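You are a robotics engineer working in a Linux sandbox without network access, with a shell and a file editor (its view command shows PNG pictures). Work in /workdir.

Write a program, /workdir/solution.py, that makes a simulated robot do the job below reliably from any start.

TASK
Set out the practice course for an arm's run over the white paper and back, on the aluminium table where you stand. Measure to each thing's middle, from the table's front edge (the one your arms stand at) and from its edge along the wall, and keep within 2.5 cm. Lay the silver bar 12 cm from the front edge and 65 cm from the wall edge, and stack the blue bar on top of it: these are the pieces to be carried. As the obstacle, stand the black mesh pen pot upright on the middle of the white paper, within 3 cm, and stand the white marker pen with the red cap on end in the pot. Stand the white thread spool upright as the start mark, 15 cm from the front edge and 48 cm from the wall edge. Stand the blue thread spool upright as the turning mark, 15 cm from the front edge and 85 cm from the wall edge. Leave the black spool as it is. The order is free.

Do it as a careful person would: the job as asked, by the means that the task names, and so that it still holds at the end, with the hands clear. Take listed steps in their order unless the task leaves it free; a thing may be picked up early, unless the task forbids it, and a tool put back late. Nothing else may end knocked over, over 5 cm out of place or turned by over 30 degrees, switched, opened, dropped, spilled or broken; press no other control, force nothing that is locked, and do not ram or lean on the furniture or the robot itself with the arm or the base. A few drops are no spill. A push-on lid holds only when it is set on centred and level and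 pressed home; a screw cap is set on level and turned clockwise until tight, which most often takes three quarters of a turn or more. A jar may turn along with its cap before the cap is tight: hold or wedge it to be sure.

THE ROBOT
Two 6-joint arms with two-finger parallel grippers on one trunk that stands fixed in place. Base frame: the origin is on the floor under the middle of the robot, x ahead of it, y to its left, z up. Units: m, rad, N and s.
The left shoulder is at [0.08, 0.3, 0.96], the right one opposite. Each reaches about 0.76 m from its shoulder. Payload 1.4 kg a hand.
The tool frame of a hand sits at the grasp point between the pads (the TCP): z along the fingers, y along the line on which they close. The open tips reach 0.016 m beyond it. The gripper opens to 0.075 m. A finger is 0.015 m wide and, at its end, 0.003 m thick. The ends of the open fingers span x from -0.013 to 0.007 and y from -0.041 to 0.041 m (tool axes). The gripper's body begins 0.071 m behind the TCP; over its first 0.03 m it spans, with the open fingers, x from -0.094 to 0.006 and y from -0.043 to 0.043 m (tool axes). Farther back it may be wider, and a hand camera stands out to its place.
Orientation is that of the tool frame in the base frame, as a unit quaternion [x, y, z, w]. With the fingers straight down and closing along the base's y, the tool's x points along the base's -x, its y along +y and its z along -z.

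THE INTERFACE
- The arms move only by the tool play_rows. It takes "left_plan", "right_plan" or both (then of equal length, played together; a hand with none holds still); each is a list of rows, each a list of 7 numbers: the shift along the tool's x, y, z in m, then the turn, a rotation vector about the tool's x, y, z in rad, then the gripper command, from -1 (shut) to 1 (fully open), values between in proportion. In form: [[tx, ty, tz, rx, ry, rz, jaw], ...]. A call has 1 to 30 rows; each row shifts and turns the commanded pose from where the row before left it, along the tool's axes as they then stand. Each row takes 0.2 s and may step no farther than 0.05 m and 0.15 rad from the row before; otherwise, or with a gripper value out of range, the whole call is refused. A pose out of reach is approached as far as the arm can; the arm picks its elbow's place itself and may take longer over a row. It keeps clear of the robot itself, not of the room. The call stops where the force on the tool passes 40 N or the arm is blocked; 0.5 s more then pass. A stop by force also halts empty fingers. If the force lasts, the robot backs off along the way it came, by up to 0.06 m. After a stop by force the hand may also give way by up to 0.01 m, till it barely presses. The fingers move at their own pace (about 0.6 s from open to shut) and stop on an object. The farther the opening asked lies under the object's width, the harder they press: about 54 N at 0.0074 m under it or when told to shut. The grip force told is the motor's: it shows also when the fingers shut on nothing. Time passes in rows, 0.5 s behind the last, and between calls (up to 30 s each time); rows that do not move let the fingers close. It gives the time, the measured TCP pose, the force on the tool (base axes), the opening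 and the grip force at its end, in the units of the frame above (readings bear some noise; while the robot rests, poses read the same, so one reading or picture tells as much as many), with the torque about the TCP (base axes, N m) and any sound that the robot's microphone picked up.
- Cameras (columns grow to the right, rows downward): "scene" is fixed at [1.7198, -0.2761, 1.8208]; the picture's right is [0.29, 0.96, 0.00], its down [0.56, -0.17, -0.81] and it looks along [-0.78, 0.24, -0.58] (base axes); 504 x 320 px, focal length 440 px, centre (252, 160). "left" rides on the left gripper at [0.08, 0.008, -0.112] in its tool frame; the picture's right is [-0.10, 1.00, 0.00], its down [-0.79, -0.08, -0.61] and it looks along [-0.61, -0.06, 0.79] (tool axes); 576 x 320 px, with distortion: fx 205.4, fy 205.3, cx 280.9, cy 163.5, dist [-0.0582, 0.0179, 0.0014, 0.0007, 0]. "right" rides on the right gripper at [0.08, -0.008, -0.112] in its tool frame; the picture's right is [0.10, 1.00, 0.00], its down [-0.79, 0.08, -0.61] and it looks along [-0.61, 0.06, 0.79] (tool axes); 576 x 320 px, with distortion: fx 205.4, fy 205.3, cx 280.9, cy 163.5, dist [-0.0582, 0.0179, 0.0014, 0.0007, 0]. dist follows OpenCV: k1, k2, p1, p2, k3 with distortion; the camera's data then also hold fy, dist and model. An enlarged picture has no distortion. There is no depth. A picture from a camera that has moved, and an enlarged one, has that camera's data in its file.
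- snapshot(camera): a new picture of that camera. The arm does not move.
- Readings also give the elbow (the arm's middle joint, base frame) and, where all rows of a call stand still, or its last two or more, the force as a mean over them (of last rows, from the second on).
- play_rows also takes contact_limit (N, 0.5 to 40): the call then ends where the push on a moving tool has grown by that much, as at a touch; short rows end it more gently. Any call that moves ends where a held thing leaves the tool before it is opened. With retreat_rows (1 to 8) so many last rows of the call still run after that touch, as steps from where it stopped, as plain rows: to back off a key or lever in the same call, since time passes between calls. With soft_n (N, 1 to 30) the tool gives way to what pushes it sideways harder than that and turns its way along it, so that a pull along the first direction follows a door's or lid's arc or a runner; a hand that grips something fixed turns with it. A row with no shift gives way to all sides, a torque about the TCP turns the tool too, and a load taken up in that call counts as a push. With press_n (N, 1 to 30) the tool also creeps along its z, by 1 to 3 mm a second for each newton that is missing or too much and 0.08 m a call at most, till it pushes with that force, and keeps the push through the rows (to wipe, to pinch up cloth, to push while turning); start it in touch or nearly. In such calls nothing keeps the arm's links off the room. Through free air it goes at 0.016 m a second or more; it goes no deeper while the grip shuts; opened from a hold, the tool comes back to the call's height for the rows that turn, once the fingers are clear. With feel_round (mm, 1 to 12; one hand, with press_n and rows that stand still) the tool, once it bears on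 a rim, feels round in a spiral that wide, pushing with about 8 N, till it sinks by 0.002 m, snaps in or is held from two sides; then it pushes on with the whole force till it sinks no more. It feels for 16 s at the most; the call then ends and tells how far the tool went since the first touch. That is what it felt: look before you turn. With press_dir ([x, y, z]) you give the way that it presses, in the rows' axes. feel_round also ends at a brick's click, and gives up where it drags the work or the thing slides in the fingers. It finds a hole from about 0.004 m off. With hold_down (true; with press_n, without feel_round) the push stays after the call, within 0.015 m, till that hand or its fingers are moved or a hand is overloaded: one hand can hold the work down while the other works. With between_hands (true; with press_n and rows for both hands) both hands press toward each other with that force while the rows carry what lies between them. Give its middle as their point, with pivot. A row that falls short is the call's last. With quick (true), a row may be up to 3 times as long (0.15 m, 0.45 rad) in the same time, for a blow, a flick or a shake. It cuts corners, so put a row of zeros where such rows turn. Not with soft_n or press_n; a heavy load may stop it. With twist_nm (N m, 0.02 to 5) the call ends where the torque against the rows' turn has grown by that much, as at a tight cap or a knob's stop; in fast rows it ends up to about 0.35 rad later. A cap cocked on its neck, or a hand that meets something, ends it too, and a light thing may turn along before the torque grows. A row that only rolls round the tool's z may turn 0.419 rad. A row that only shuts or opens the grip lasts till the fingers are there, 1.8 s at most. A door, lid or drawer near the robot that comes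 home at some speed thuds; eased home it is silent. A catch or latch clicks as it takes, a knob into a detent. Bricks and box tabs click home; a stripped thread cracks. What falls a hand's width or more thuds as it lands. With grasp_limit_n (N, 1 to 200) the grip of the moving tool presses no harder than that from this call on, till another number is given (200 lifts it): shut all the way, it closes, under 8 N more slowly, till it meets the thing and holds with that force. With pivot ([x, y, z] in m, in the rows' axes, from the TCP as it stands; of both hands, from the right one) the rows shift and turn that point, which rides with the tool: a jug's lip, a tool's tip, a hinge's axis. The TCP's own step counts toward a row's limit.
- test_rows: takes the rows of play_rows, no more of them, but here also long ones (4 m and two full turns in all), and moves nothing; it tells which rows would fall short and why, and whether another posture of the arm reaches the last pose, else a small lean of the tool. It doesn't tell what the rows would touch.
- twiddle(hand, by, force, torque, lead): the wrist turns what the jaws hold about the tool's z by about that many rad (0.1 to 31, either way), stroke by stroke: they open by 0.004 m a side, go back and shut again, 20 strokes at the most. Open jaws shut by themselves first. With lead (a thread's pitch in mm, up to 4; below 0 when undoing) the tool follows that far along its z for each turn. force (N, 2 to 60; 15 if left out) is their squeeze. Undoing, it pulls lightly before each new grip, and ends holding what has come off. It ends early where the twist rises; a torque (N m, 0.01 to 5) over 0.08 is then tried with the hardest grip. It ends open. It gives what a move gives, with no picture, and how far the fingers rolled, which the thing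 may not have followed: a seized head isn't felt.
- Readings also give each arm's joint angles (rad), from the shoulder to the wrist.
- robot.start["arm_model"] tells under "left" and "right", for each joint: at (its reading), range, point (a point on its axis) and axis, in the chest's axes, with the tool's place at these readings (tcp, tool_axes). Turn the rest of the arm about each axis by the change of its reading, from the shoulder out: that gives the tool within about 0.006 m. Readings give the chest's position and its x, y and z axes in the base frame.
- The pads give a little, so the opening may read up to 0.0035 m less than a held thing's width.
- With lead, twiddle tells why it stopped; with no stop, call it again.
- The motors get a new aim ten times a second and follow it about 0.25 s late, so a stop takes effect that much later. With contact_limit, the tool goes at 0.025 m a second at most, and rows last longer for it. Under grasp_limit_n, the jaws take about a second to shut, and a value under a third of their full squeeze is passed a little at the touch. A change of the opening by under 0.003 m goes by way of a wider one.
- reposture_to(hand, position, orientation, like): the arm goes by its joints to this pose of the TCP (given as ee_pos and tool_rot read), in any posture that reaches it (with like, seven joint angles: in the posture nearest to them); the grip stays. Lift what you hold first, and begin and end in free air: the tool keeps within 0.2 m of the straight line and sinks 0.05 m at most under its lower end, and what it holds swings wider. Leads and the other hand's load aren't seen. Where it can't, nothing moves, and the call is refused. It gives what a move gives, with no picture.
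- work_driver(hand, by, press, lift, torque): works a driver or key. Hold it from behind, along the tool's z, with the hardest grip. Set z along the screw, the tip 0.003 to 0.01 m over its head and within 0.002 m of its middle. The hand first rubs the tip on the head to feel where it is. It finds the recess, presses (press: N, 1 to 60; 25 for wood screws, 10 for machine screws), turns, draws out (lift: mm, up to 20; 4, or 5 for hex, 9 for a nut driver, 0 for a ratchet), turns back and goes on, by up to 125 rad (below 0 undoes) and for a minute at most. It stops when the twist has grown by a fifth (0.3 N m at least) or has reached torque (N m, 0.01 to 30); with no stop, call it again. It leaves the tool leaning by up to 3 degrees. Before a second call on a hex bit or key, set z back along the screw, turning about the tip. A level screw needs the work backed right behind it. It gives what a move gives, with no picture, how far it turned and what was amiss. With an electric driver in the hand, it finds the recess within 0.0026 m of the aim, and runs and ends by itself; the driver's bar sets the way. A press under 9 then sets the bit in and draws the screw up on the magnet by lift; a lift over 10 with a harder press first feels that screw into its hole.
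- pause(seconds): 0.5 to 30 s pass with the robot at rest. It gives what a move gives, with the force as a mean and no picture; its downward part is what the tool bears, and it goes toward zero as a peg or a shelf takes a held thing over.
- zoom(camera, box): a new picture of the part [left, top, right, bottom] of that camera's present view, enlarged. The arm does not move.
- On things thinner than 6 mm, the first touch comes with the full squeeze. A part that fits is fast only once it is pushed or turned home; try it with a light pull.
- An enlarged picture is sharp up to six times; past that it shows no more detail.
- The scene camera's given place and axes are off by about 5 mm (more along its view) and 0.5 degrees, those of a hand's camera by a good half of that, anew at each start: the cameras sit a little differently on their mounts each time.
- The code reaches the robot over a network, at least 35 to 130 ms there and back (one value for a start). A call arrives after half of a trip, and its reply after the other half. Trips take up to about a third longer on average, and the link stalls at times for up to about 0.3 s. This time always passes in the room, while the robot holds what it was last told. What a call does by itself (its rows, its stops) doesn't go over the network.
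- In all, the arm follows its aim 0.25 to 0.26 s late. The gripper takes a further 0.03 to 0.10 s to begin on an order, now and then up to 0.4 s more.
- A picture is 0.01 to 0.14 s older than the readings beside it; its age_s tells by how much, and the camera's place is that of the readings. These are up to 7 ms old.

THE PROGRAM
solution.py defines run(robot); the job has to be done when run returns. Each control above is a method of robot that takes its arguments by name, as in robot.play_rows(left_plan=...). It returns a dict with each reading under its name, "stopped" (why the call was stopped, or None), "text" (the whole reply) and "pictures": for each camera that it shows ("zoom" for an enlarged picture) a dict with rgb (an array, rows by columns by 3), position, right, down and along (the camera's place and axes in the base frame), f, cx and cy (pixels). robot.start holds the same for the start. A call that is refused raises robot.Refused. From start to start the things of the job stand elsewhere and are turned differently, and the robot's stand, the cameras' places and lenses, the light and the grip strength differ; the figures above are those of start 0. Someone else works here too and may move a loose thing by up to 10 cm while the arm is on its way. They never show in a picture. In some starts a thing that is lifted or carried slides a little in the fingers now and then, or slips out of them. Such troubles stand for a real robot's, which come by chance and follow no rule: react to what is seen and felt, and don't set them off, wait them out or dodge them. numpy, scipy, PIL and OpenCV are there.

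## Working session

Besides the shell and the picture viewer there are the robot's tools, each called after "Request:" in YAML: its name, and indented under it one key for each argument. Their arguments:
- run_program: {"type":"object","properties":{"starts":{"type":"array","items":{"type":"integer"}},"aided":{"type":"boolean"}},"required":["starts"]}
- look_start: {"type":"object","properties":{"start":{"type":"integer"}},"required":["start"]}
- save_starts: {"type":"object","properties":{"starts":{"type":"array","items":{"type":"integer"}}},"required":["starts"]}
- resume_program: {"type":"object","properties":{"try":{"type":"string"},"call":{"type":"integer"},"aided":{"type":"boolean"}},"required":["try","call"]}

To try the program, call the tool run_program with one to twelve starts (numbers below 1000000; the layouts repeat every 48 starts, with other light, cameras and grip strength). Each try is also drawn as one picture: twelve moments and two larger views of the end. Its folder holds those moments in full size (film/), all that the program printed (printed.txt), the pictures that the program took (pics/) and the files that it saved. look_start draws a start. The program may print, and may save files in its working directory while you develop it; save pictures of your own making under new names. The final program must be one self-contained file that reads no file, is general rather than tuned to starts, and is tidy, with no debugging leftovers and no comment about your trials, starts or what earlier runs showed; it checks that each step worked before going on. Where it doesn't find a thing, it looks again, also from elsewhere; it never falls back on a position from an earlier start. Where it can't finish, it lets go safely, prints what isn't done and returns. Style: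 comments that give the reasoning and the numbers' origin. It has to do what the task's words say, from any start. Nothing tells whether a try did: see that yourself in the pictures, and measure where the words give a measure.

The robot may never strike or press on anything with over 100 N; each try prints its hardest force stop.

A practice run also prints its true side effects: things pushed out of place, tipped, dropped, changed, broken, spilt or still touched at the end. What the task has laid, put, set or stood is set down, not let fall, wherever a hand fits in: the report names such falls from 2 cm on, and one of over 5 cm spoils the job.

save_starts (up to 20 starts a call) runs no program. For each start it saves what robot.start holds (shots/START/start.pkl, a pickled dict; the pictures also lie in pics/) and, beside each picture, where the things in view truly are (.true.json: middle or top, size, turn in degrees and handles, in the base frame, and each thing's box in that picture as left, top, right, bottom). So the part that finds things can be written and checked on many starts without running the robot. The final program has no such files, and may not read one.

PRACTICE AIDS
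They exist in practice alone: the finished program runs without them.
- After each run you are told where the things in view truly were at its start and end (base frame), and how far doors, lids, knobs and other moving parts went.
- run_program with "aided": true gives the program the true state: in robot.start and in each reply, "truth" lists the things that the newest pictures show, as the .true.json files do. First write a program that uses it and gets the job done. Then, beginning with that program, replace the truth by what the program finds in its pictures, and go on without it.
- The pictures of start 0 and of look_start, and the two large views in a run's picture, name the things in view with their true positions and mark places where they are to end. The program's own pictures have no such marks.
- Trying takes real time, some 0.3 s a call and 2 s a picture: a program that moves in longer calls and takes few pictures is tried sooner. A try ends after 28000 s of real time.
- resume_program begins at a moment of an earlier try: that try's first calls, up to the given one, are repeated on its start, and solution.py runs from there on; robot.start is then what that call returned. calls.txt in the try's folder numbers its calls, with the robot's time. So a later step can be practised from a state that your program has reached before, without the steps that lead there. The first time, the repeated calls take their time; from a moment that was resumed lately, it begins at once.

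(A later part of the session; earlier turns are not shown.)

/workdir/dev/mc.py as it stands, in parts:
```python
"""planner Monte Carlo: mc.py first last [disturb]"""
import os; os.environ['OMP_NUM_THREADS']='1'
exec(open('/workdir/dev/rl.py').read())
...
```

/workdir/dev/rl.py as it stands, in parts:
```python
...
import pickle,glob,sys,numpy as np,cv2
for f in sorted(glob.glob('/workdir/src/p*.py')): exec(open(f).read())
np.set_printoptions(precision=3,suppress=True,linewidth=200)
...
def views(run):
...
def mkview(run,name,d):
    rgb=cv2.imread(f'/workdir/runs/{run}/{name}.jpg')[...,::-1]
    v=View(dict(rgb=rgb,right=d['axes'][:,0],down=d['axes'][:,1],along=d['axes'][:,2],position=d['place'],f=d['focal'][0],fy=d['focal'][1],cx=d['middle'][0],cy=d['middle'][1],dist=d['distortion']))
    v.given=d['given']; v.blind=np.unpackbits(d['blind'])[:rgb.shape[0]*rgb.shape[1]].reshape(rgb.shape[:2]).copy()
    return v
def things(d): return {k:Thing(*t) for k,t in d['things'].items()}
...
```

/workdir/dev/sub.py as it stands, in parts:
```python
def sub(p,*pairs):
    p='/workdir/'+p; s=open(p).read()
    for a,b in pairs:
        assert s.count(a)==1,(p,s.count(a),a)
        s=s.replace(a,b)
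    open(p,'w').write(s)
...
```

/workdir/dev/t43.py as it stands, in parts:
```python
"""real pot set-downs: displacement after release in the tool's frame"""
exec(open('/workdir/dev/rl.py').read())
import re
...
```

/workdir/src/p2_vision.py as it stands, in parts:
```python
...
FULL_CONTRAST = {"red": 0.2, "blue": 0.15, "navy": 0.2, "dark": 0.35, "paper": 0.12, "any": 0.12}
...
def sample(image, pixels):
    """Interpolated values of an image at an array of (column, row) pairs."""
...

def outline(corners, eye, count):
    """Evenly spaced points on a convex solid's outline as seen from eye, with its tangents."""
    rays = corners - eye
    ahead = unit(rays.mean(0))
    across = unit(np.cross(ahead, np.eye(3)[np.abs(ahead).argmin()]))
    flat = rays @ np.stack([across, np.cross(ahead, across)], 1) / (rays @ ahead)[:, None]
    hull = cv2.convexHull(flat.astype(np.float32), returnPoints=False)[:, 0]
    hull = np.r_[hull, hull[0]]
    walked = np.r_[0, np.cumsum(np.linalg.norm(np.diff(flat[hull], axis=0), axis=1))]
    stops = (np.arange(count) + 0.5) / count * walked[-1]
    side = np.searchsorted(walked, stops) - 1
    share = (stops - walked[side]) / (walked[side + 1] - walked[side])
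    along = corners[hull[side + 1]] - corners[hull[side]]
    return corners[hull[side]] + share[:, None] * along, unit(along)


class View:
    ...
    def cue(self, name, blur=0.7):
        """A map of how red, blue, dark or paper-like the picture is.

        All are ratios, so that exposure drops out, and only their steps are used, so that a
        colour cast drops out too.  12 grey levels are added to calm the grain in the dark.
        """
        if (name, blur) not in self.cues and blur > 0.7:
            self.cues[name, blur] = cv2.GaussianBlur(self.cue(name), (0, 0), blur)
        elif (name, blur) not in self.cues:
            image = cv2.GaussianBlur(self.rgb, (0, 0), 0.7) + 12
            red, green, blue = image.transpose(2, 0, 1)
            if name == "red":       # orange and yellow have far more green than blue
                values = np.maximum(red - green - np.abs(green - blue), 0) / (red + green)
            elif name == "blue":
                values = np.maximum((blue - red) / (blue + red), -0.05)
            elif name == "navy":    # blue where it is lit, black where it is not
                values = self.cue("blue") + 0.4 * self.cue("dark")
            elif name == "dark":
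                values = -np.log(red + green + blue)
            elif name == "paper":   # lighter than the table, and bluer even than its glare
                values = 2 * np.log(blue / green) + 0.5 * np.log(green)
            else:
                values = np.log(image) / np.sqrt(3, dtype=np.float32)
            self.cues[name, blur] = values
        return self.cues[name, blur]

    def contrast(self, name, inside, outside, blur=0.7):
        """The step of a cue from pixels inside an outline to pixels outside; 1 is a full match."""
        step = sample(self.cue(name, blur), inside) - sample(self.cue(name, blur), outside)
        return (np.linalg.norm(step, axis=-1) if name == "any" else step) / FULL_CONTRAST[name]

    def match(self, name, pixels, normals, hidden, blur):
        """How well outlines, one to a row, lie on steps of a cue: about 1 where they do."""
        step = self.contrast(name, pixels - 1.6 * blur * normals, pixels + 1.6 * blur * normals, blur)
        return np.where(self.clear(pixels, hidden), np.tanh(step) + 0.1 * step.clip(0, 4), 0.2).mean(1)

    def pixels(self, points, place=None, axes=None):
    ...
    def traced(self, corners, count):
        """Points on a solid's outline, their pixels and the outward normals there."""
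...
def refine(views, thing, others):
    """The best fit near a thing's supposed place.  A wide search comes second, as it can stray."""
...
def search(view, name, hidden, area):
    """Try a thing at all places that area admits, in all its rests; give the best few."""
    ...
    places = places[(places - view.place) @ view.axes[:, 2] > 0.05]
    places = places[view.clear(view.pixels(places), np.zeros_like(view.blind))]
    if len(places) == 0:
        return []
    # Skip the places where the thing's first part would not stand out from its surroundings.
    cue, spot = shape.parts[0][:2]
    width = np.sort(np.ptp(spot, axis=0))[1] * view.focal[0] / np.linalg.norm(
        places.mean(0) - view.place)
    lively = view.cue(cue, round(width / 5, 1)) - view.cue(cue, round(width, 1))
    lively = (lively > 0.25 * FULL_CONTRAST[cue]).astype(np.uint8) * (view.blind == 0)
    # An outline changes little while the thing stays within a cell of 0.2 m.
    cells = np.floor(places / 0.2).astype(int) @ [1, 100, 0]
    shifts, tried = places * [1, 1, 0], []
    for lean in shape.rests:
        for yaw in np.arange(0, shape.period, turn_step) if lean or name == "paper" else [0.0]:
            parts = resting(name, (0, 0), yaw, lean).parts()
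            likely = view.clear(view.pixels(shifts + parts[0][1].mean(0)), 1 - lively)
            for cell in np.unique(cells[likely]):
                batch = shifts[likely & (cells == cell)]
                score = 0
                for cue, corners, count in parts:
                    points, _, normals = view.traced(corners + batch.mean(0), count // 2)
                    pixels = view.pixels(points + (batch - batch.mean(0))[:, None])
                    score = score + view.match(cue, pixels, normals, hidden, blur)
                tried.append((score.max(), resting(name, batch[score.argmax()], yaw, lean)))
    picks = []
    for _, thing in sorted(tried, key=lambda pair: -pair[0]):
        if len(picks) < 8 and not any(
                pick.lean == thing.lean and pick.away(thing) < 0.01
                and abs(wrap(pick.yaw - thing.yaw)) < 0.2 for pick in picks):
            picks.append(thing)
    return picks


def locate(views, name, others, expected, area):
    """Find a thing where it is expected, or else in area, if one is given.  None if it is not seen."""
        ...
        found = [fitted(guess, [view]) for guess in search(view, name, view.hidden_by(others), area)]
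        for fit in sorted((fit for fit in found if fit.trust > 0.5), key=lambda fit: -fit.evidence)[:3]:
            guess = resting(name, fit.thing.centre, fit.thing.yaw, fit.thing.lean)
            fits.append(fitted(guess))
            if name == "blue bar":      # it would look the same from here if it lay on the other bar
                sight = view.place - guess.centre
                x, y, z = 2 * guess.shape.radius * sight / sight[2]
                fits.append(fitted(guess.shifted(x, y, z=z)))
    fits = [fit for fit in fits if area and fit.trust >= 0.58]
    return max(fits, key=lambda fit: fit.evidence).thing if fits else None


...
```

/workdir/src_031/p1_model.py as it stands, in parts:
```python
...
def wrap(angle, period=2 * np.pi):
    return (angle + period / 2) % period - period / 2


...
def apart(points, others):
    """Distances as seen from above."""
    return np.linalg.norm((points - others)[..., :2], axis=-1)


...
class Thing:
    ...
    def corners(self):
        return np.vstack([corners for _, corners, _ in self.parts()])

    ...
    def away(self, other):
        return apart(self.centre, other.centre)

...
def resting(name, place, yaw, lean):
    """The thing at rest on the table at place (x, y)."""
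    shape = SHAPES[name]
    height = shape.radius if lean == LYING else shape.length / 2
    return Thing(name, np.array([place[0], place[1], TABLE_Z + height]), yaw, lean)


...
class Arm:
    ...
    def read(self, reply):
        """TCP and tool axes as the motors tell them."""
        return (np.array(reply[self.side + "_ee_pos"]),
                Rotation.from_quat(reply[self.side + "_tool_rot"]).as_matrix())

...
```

View /tmp/v.png

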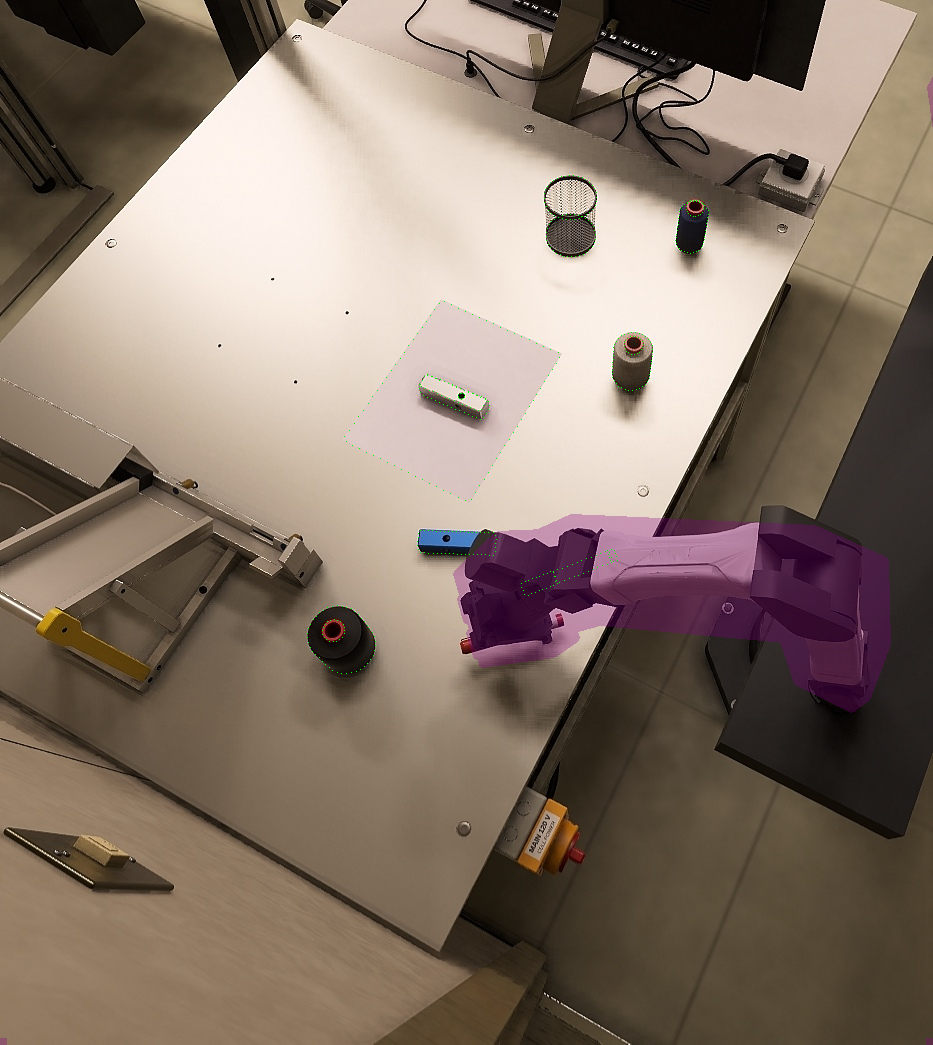

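```bash
cd /workdir; cp -r src /tmp/src_old; python3 - <<'EOF'
import sys; sys.path.insert(0,'dev')
from sub import *
sub('src/p2_vision.py',
('''            elif name == "paper":   # lighter than the table, and bluer even than its glare
                values = 2 * np.log(blue / green) + 0.5 * np.log(green)
''','''            elif name == "paper":
                values = np.dstack([2 * np.log(blue / green), 0.5 * np.log(green)])
'''),
('''        step = sample(self.cue(name, blur), inside) - sample(self.cue(name, blur), outside)
        return (np.linalg.norm(step, axis=-1) if name == "any" else step) / FULL_CONTRAST[name]
''','''        return rated(name, sample(self.cue(name, blur), inside) - sample(self.cue(name, blur), outside))
'''),
('''def outline(corners, eye, count):''','''def rated(name, step):
    """How well steps of a cue, from outside a thing to inside, suit it; 1 is a full match."""
    if name == "any":
        step = np.linalg.norm(step, axis=-1)
    elif name == "paper":   # bluer than the table; lighter than it, but darker than its glare
        step = step[..., 0] + abs(step[..., 1])
    return step / FULL_CONTRAST[name]


def outline(corners, eye, count):'''),
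('''    lively = view.cue(cue, round(width / 5, 1)) - view.cue(cue, round(width, 1))
    lively = (lively > 0.25 * FULL_CONTRAST[cue]).astype(np.uint8) * (view.blind == 0)
''','''    lively = rated(cue, view.cue(cue, round(width / 5, 1)) - view.cue(cue, round(width, 1)))
    lively = (lively > 0.25).astype(np.uint8) * (view.blind == 0)
'''))
EOF
cat > dev/t47.py <<'EOF'
"""paper in the scene views: global search on the first, refinement on the last.  t47.py SRC"""
import os,sys; os.environ['OMP_NUM_THREADS']='1'
exec(open('/workdir/dev/rl.py').read().replace('/workdir/src/',sys.argv[1]+'/'))
import time; cv2.setNumThreads(1)
area=lambda p:(p[:,0]>.28)&(p[:,0]<.84)&(abs(p[:,1]-.07)<.6)
for r in sorted(glob.glob('/workdir/runs/03[01]_*')+glob.glob('/workdir/runs/02[56]_*')):
    run=os.path.basename(r); V=[v for v in views(run) if 'scene' in v[1]]
    n,name,d,tr=V[0]; v=mkview(run,name,d); v.place,v.axes=V[1][2]['place'],V[1][2]['axes']; t0=time.time()
    p=locate([v],'paper',[],None,area); dt=time.time()-t0; c=np.array(tr['paper']['centre'])
    s='none' if not p else '%4.1f %.2f'%(1000*apart(p.centre,c),refine([v],p,[]).support)
    n,name,d,tr=V[-1]; v=mkview(run,name,d); T=things(d); f=refine([v],T['paper'],[o for k,o in T.items() if k!='paper'])
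    print(run,s,'%.0fs'%dt,'| %4.1f %.2f'%(1000*apart(f.thing.centre,np.array(tr['paper']['centre'])),f.support),flush=True)
EOF
(python3 dev/t47.py /tmp/src_old > /tmp/a.txt 2>&1 &) ; timeout 550 python3 dev/t47.py /workdir/src > /tmp/b.txt 2>&1; paste /tmp/a.txt <(cut -d' ' -f2- /tmp/b.txt)
```

```text
025_start192  2.5 1.00 2s |  2.9 1.00	 2.5 1.00 2s |  2.9 1.00
025_start193  0.9 1.00 2s |  1.0 1.00	 0.9 1.00 3s |  1.0 1.00
025_start195  1.9 1.00 2s |  1.3 1.00	 1.9 1.00 3s |  1.3 1.00
025_start197  1.3 0.99 2s |  1.0 1.00	 1.3 1.00 3s |  0.9 1.00
025_start198  0.3 1.00 2s |  0.7 1.00	 0.3 1.00 3s |  0.7 1.00
025_start201  4.5 1.00 2s |  3.9 1.00	 4.5 1.00 3s |  3.9 1.00
025_start202  1.9 1.00 2s |  2.2 1.00	 1.9 1.00 3s |  2.2 1.00
025_start203  0.5 1.00 2s |  0.7 1.00	 0.5 1.00 3s |  0.7 1.00
025_start210  0.8 1.00 2s |  1.1 1.00	 0.8 1.00 3s |  1.1 1.00
025_start214  2.9 1.00 2s |  3.1 1.00	 2.9 1.00 3s |  3.1 1.00
025_start217  1.0 1.00 3s |  1.1 1.00	 1.0 1.00 3s |  1.1 1.00
025_start221  1.5 1.00 2s |  1.3 1.00	 1.5 1.00 3s |  1.3 1.00
026_start196  0.8 1.00 2s |  1.0 1.00	 0.8 1.00 3s |  1.0 1.00
026_start199  1.4 1.00 2s |  1.5 1.00	 1.4 1.00 3s |  1.5 1.00
026_start200  3.3 1.00 2s |  3.4 1.00	 3.3 1.00 3s |  3.4 1.00
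026_start204  2.1 1.00 2s |  2.2 1.00	 2.1 1.00 3s |  2.2 1.00
026_start205  2.2 1.00 2s |  2.0 1.00	 2.2 1.00 3s |  2.0 1.00
026_start207  2.9 1.00 2s |  3.1 1.00	 2.9 1.00 3s |  3.1 1.00
026_start208  2.3 1.00 2s |  2.5 1.00	 2.3 1.00 3s |  2.5 1.00
026_start211  3.2 1.00 2s |  3.7 1.00	 3.2 1.00 3s |  3.7 1.00
026_start213  1.1 1.00 2s |  0.8 0.99	 1.1 1.00 3s |  0.9 1.00
026_start215  4.9 1.00 2s |  4.6 1.00	 4.9 1.00 3s |  4.6 1.00
026_start216  1.0 1.00 2s |  1.0 1.00	 1.0 1.00 3s |  1.0 1.00
026_start218  1.4 1.00 2s |  1.0 1.00	 1.4 1.00 3s |  1.0 1.00
030_start385  0.5 1.00 2s |  0.5 1.00	 0.5 1.00 3s |  0.5 1.00
030_start387  0.6 1.00 2s |  1.5 1.00	 0.6 1.00 3s |  1.5 1.00
030_start389  2.4 1.00 2s |  2.2 1.00	 2.4 1.00 3s |  2.2 1.00
030_start392  3.2 1.00 2s |  3.1 1.00	 3.2 1.00 3s |  3.1 1.00
030_start394  1.3 1.00 2s |  1.8 1.00	 1.1 0.99 3s |  1.8 1.00
030_start397  2.9 1.00 2s |  2.6 1.00	 2.9 1.00 3s |  2.6 1.00
030_start400  1.6 1.00 2s |  1.7 1.00	 1.6 1.00 3s |  1.7 1.00
030_start403  2.9 1.00 2s |  2.8 1.00	 2.9 1.00 3s |  2.8 1.00
030_start406  1.9 1.00 2s |  2.1 1.00	 1.9 1.00 3s |  2.1 1.00
030_start409  3.4 1.00 2s |  4.1 1.00	 3.4 1.00 3s |  4.1 1.00
030_start412  1.8 1.00 2s |  1.5 1.00	 1.8 1.00 3s |  1.5 1.00
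030_start415  0.7 1.00 2s |  0.9 1.00	 0.7 1.00 3s |  0.9 1.00
031_start432  1.5 1.00 2s |  1.7 1.00	 1.5 1.00 3s |  1.7 1.00
031_start434  1.4 1.00 2s |  1.7 1.00	 1.4 1.00 2s |  1.7 1.00
031_start436  0.1 1.00 2s |  0.3 1.00	 0.1 1.00 2s |  0.3 1.00
031_start438  2.0 1.00 2s |  1.4 1.00	 2.0 1.00 2s |  1.4 1.00
031_start439  2.6 1.00 2s |  2.3 1.00	 2.6 1.00 2s |  2.3 1.00
031_start441  2.2 1.00 2s |  2.5 1.00	 2.2 1.00 3s |  2.5 1.00
031_start443  1.7 1.00 2s |  1.7 0.99	 1.7 1.00 2s |  1.7 0.99
031_start444  2.1 1.00 2s |  2.0 1.00	 2.1 1.00 3s |  2.0 1.00
031_start447 none 3s |  5.5 0.28	678.7 0.65 4s |  5.9 0.97
031_start449  2.2 0.97 2s |  2.6 1.00	 2.2 0.97 2s |  2.6 1.00
031_start450  0.5 1.00 2s |  1.1 1.00	 0.5 1.00 3s |  1.1 1.00
031_start452  2.3 1.00 2s |  1.8 1.00	 2.3 1.00 3s |  1.8 1.00
```

```bash
cd /workdir; python3 - <<'EOF'
exec(open('/workdir/dev/rl.py').read())
area=lambda p:(p[:,0]>.28)&(p[:,0]<.84)&(abs(p[:,1]-.07)<.6)
out=[]
for r in ['031_start447']+[x.split('/')[-1] for x in sorted(glob.glob('runs/03[01]_*'))]:
    V=[v for v in views(r) if 'scene' in v[1]]
    n,name,d,tr=V[0]; v=mkview(r,name,d); c=np.array(tr['paper']['centre'])
    w=.216*v.focal[0]/np.linalg.norm(c-v.place)
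    D=v.cue('paper',round(w/5,1))-v.cue('paper',round(w,1))
    P=resting('paper',c,0.,0.); _,px,nr=v.traced(P.corners(),80)
    st=sample(v.cue('paper',2.),px-4*nr)-sample(v.cue('paper',2.),px+4*nr)
    print(r,round(w),(sample(D,v.pixels(c[None]))[0]/.12).round(2),'edge hue',np.percentile(st[:,0]/.12,[10,50]).round(2),'light',np.percentile(st[:,1]/.12,[10,50]).round(2))
    if r=='031_start447' and not out:
        out=search(v,'paper',v.blind,area); print([(t.centre[:2].round(3),round(refine([v],t,[]).support,2)) for t in out],c)
EOF
```

```text
031_start447 143 [ 0.66 -0.06] edge hue [0.1 0.3] light [-0.29 -0.12]
[(array([ 0.704, -0.512]), np.float64(0.61)), (array([ 0.72 , -0.504]), np.float64(0.6)), (array([ 0.592, -0.528]), np.float64(0.55)), (array([ 0.568, -0.52 ]), np.float64(0.44)), (array([ 0.568, -0.52 ]), np.float64(0.46)), (array([ 0.576, -0.512]), np.float64(0.49)), (array([ 0.6 , -0.52]), np.float64(0.49)), (array([ 0.696, -0.52 ]), np.float64(0.6))] [0.718 0.152 0.85 ]
030_start385 154 [1.13 0.9 ] edge hue [0.09 0.4 ] light [0.04 0.14]
030_start387 154 [1.28 1.55] edge hue [0.14 0.66] light [0.13 0.41]
030_start389 153 [1.05 0.9 ] edge hue [0.49 1.13] light [0.42 0.84]
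030_start392 156 [0.95 1.25] edge hue [0.33 1.09] light [0.53 1.18]
030_start394 154 [1.34 1.76] edge hue [-0.21  0.03] light [-0.04  0.01]
030_start397 153 [1.8  1.83] edge hue [0.01 1.66] light [-0.02  1.59]
030_start400 156 [1.08 1.33] edge hue [1.11 1.46] light [1.12 1.3 ]
030_start403 150 [1.56 1.42] edge hue [-0.01  0.28] light [0.02 0.16]
030_start406 158 [1.11 1.47] edge hue [-0.02  0.09] light [0.   0.05]
030_start409 159 [1.15 1.54] edge hue [-0.02  0.25] light [0.01 0.11]
030_start412 153 [1.26 1.69] edge hue [0.43 0.64] light [0.67 1.  ]
030_start415 155 [1.42 1.67] edge hue [-0.    0.25] light [0.02 0.1 ]
031_start432 159 [0.93 1.13] edge hue [0.32 0.46] light [0.18 0.49]
031_start434 153 [1.51 1.35] edge hue [0.12 1.43] light [0.11 1.49]
031_start436 162 [1.42 1.69] edge hue [0.58 1.48] light [0.55 1.36]
031_start438 155 [0.8  1.12] edge hue [0.74 0.92] light [0.95 1.36]
031_start439 157 [1.11 1.78] edge hue [-0.   0.1] light [-0.02  0.05]
031_start441 154 [1.02 1.63] edge hue [1.12 1.33] light [1.56 1.81]
031_start443 152 [0.9  1.31] edge hue [0.29 0.83] light [0.4  0.89]
031_start444 155 [1.05 1.12] edge hue [-0.01  1.42] light [0.   0.98]
031_start447 143 [ 0.66 -0.06] edge hue [0.1 0.3] light [-0.29 -0.12]
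031_start449 159 [1.23 1.21] edge hue [-0.09  0.06] light [-0.04 -0.  ]
031_start450 157 [1.15 1.6 ] edge hue [0.56 0.87] light [0.63 0.99]
031_start452 159 [1.3  1.18] edge hue [0.   0.09] light [-0.01  0.04]
```

```bash
cd /workdir; python3 - <<'EOF'
import sys; sys.path.insert(0,'dev')
from sub import *
sub('src/p2_vision.py',
('''    elif name == "paper":   # bluer than the table; lighter than it, but darker than its glare
        step = step[..., 0] + abs(step[..., 1])
''','''    elif name == "paper":   # bluer than the table, and lighter too except in its glare
        step = step[..., 0] + step[..., 1].clip(0)
'''))
EOF
python3 - <<'EOF'
exec(open('/workdir/dev/rl.py').read())
area=lambda p:(p[:,0]>.28)&(p[:,0]<.84)&(abs(p[:,1]-.07)<.6)
r='031_start447'
V=[v for v in views(r) if 'scene' in v[1]]
for k in(0,2,-1):
    n,name,d,tr=V[k]; v=mkview(r,name,d); v.place,v.axes=V[1][2]['place'],V[1][2]['axes']; c=np.array(tr['paper']['centre'])
    P=things(V[2][2])['paper']; f=refine([v],P,[]); _,px,nr=v.traced(f.thing.corners(),80)
    st=sample(v.cue('paper',2.),px-4*nr)-sample(v.cue('paper',2.),px+4*nr)
    print(f.support,'edge hue',np.percentile(st[:,0]/.12,[10,50]).round(2),'light',np.percentile(st[:,1]/.12,[10,50]).round(2))
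    out=search(v,'paper',v.blind,area); print([(t.centre[:2].round(3),round(float(refine([v],t,[]).support),2)) for t in out],c)
EOF
```

```text
0.4 edge hue [0.23 0.54] light [-0.48 -0.29]
[(array([ 0.472, -0.192]), 0.5), (array([ 0.464, -0.192]), 0.5), (array([ 0.592, -0.528]), 0.53), (array([ 0.472, -0.208]), 0.5), (array([ 0.704, -0.528]), 0.55), (array([ 0.584, -0.528]), 0.54), (array([ 0.6  , -0.528]), 0.42), (array([ 0.464, -0.208]), 0.5)] [0.718 0.152 0.85 ]
0.4125 edge hue [0.23 0.48] light [-0.48 -0.29]
[(array([ 0.472, -0.192]), 0.5), (array([ 0.464, -0.2  ]), 0.51), (array([0.472, 0.656]), 0.6), (array([ 0.592, -0.528]), 0.45), (array([ 0.472, -0.208]), 0.5), (array([ 0.696, -0.528]), 0.59), (array([ 0.6  , -0.528]), 0.49), (array([ 0.712, -0.528]), 0.68)] [0.718 0.152 0.85 ]
0.4125 edge hue [0.22 0.55] light [-0.51 -0.34]
[(array([ 0.592, -0.528]), 0.49), (array([ 0.696, -0.528]), 0.59), (array([ 0.512, -0.216]), 0.54), (array([ 0.712, -0.528]), 0.56), (array([ 0.6  , -0.528]), 0.46), (array([ 0.496, -0.216]), 0.54), (array([ 0.584, -0.528]), 0.55), (array([ 0.704, -0.528]), 0.59)] [0.714 0.148 0.85 ]
```

```bash
cd /workdir; python3 - <<'EOF'
import sys; sys.path.insert(0,'dev')
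from sub import *
sub('src/p2_vision.py',
('''    elif name == "paper":   # bluer than the table, and lighter too except in its glare
        step = step[..., 0] + step[..., 1].clip(0)
''','''    elif name == "paper":   # bluer than the table; lighter than it, but darker than its glare
        step = step[..., 0] + abs(step[..., 1])
'''),
('''    picks = []
    for _, thing in sorted(tried, key=lambda pair: -pair[0]):
        if len(picks) < 8 and not any(
                pick.lean == thing.lean and pick.away(thing) < 0.01
                and abs(wrap(pick.yaw - thing.yaw)) < 0.2 for pick in picks):
''','''    picks, (same_place, same_yaw) = [], (0.1, np.inf) if name == "paper" else (0.01, 0.2)
    for _, thing in sorted(tried, key=lambda pair: -pair[0]):
        if len(picks) < 8 and not any(
                pick.lean == thing.lean and pick.away(thing) < same_place
                and abs(wrap(pick.yaw - thing.yaw)) < same_yaw for pick in picks):
'''),
('''    fits = [fit for fit in fits if area and fit.trust >= 0.58]
''','''    # Two thirds of the paper's outline also fit the corner of a desk.
    fits = [fit for fit in fits if area and fit.trust >= (0.75 if name == "paper" else 0.58)]
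'''))
EOF
cat > dev/t48.py <<'EOF'
"""paper: global search in the first scene view of every logged run"""
import os,sys; os.environ['OMP_NUM_THREADS']='1'
exec(open('/workdir/dev/rl.py').read()); cv2.setNumThreads(1)
area=lambda p:(p[:,0]>.28)&(p[:,0]<.84)&(abs(p[:,1]-.07)<.6)
R=sorted(glob.glob('/workdir/runs/0[123][0-9]_*'))[::-1]; seen=set(); k=0
for r in R:
    run=os.path.basename(r); s=run.split('start')[1]
    if s in seen: continue
    seen.add(s); k+=1
    if k%2!=int(sys.argv[1]): continue
    try: V=[v for v in views(run) if 'scene' in v[1]]; n,name,d,tr=V[0]; v=mkview(run,name,d); v.place,v.axes=V[1][2]['place'],V[1][2]['axes']; c=np.array(tr['paper']['centre'])
    except Exception as e: continue
    F=[refine([v],t,[]) for t in search(v,'paper',v.blind,area)]
    good=[f.trust for f in F if apart(f.thing.centre,c)<.012]; bad=[f.trust for f in F if apart(f.thing.centre,c)>.012]
    rank=[i for i,f in enumerate(F) if apart(f.thing.centre,c)<.012]
    print(run,'true %.2f'%max(good,default=0),'false %.2f'%max(bad,default=0),rank[:1],flush=True)
EOF
(timeout 560 python3 dev/t48.py 0 > /tmp/a.txt 2>&1 &) ; timeout 560 python3 dev/t48.py 1 > /tmp/b.txt 2>&1; sleep 5; cat /tmp/a.txt /tmp/b.txt | wc -l;  cat /tmp/a.txt /tmp/b.txt | awk '$3<0.97 || $5>0.68 || $6!="[0]"'
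```

```text
127
031_start447 true 0.00 false 0.66 []
030_start394 true 0.99 false 0.75 [0]
029_start342 true 1.00 false 0.71 [0]
025_start198 true 1.00 false 0.71 [0]
024_start164 true 1.00 false 0.70 [0]
023_start111 true 1.00 false 0.70 [0]
013_start28 true 1.00 false 0.80 [0]
012_start20 true 1.00 false 0.71 [0]
031_start444 true 1.00 false 0.76 [0]
027_start269 true 1.00 false 0.77 [0]
026_start218 true 1.00 false 0.79 [0]
024_start163 true 1.00 false 0.76 [0]
024_start160 true 1.00 false 0.72 [0]
023_start98 true 1.00 false 0.78 [0]
022_start49 true 1.00 false 0.76 [0]
013_start24 true 1.00 false 0.71 [0]
013_start2 true 1.00 false 0.71 [0]
```

```bash
cd /workdir; cp /tmp/src_old/p2_vision.py src/p2_vision.py; diff -r /tmp/src_old src; (timeout 560 python3 dev/t48.py 0 > /tmp/a.txt 2>&1 &) ; timeout 560 python3 dev/t48.py 1 > /tmp/b.txt 2>&1; sleep 8; cat /tmp/a.txt /tmp/b.txt | wc -l;  cat /tmp/a.txt /tmp/b.txt | awk '$3<0.97 || $5>0.57 || $6!="[0]"'
```

```text
127
031_start447 true 0.00 false 0.53 []
031_start443 true 1.00 false 0.59 [0]
030_start406 true 1.00 false 0.62 [0]
029_start357 true 1.00 false 0.60 [0]
029_start342 true 1.00 false 0.69 [0]
024_start164 true 1.00 false 0.68 [0]
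024_start156 true 1.00 false 0.59 [0]
024_start144 true 1.00 false 0.59 [0]
023_start116 true 1.00 false 0.60 [0]
023_start111 true 1.00 false 0.59 [0]
012_start20 true 1.00 false 0.62 [0]
031_start441 true 1.00 false 0.61 [0]
030_start397 true 1.00 false 0.60 [0]
029_start365 true 1.00 false 0.59 [0]
028_start296 true 1.00 false 0.61 [0]
028_start293 true 1.00 false 0.60 [0]
027_start248 true 1.00 false 0.66 [0]
026_start199 true 1.00 false 0.64 [0]
023_start98 true 1.00 false 0.69 [0]
023_start109 true 1.00 false 0.66 [0]
022_start49 true 1.00 false 0.74 [0]
```

```bash
cd /workdir; python3 - <<'EOF'
import sys; sys.path.insert(0,'dev')
from sub import *
sub('src/p2_vision.py',
('''    fits = [fit for fit in fits if area and fit.trust >= 0.58]
''','''    # In a single view, a corner of the desk can fit three of the paper's four sides.
    least = 0.85 if name == "paper" and len(views) == 1 else 0.58
    fits = [fit for fit in fits if area and fit.trust >= least]
'''))
EOF
./build.sh; cp -r src src_032
```

```text
1884 solution.py
```

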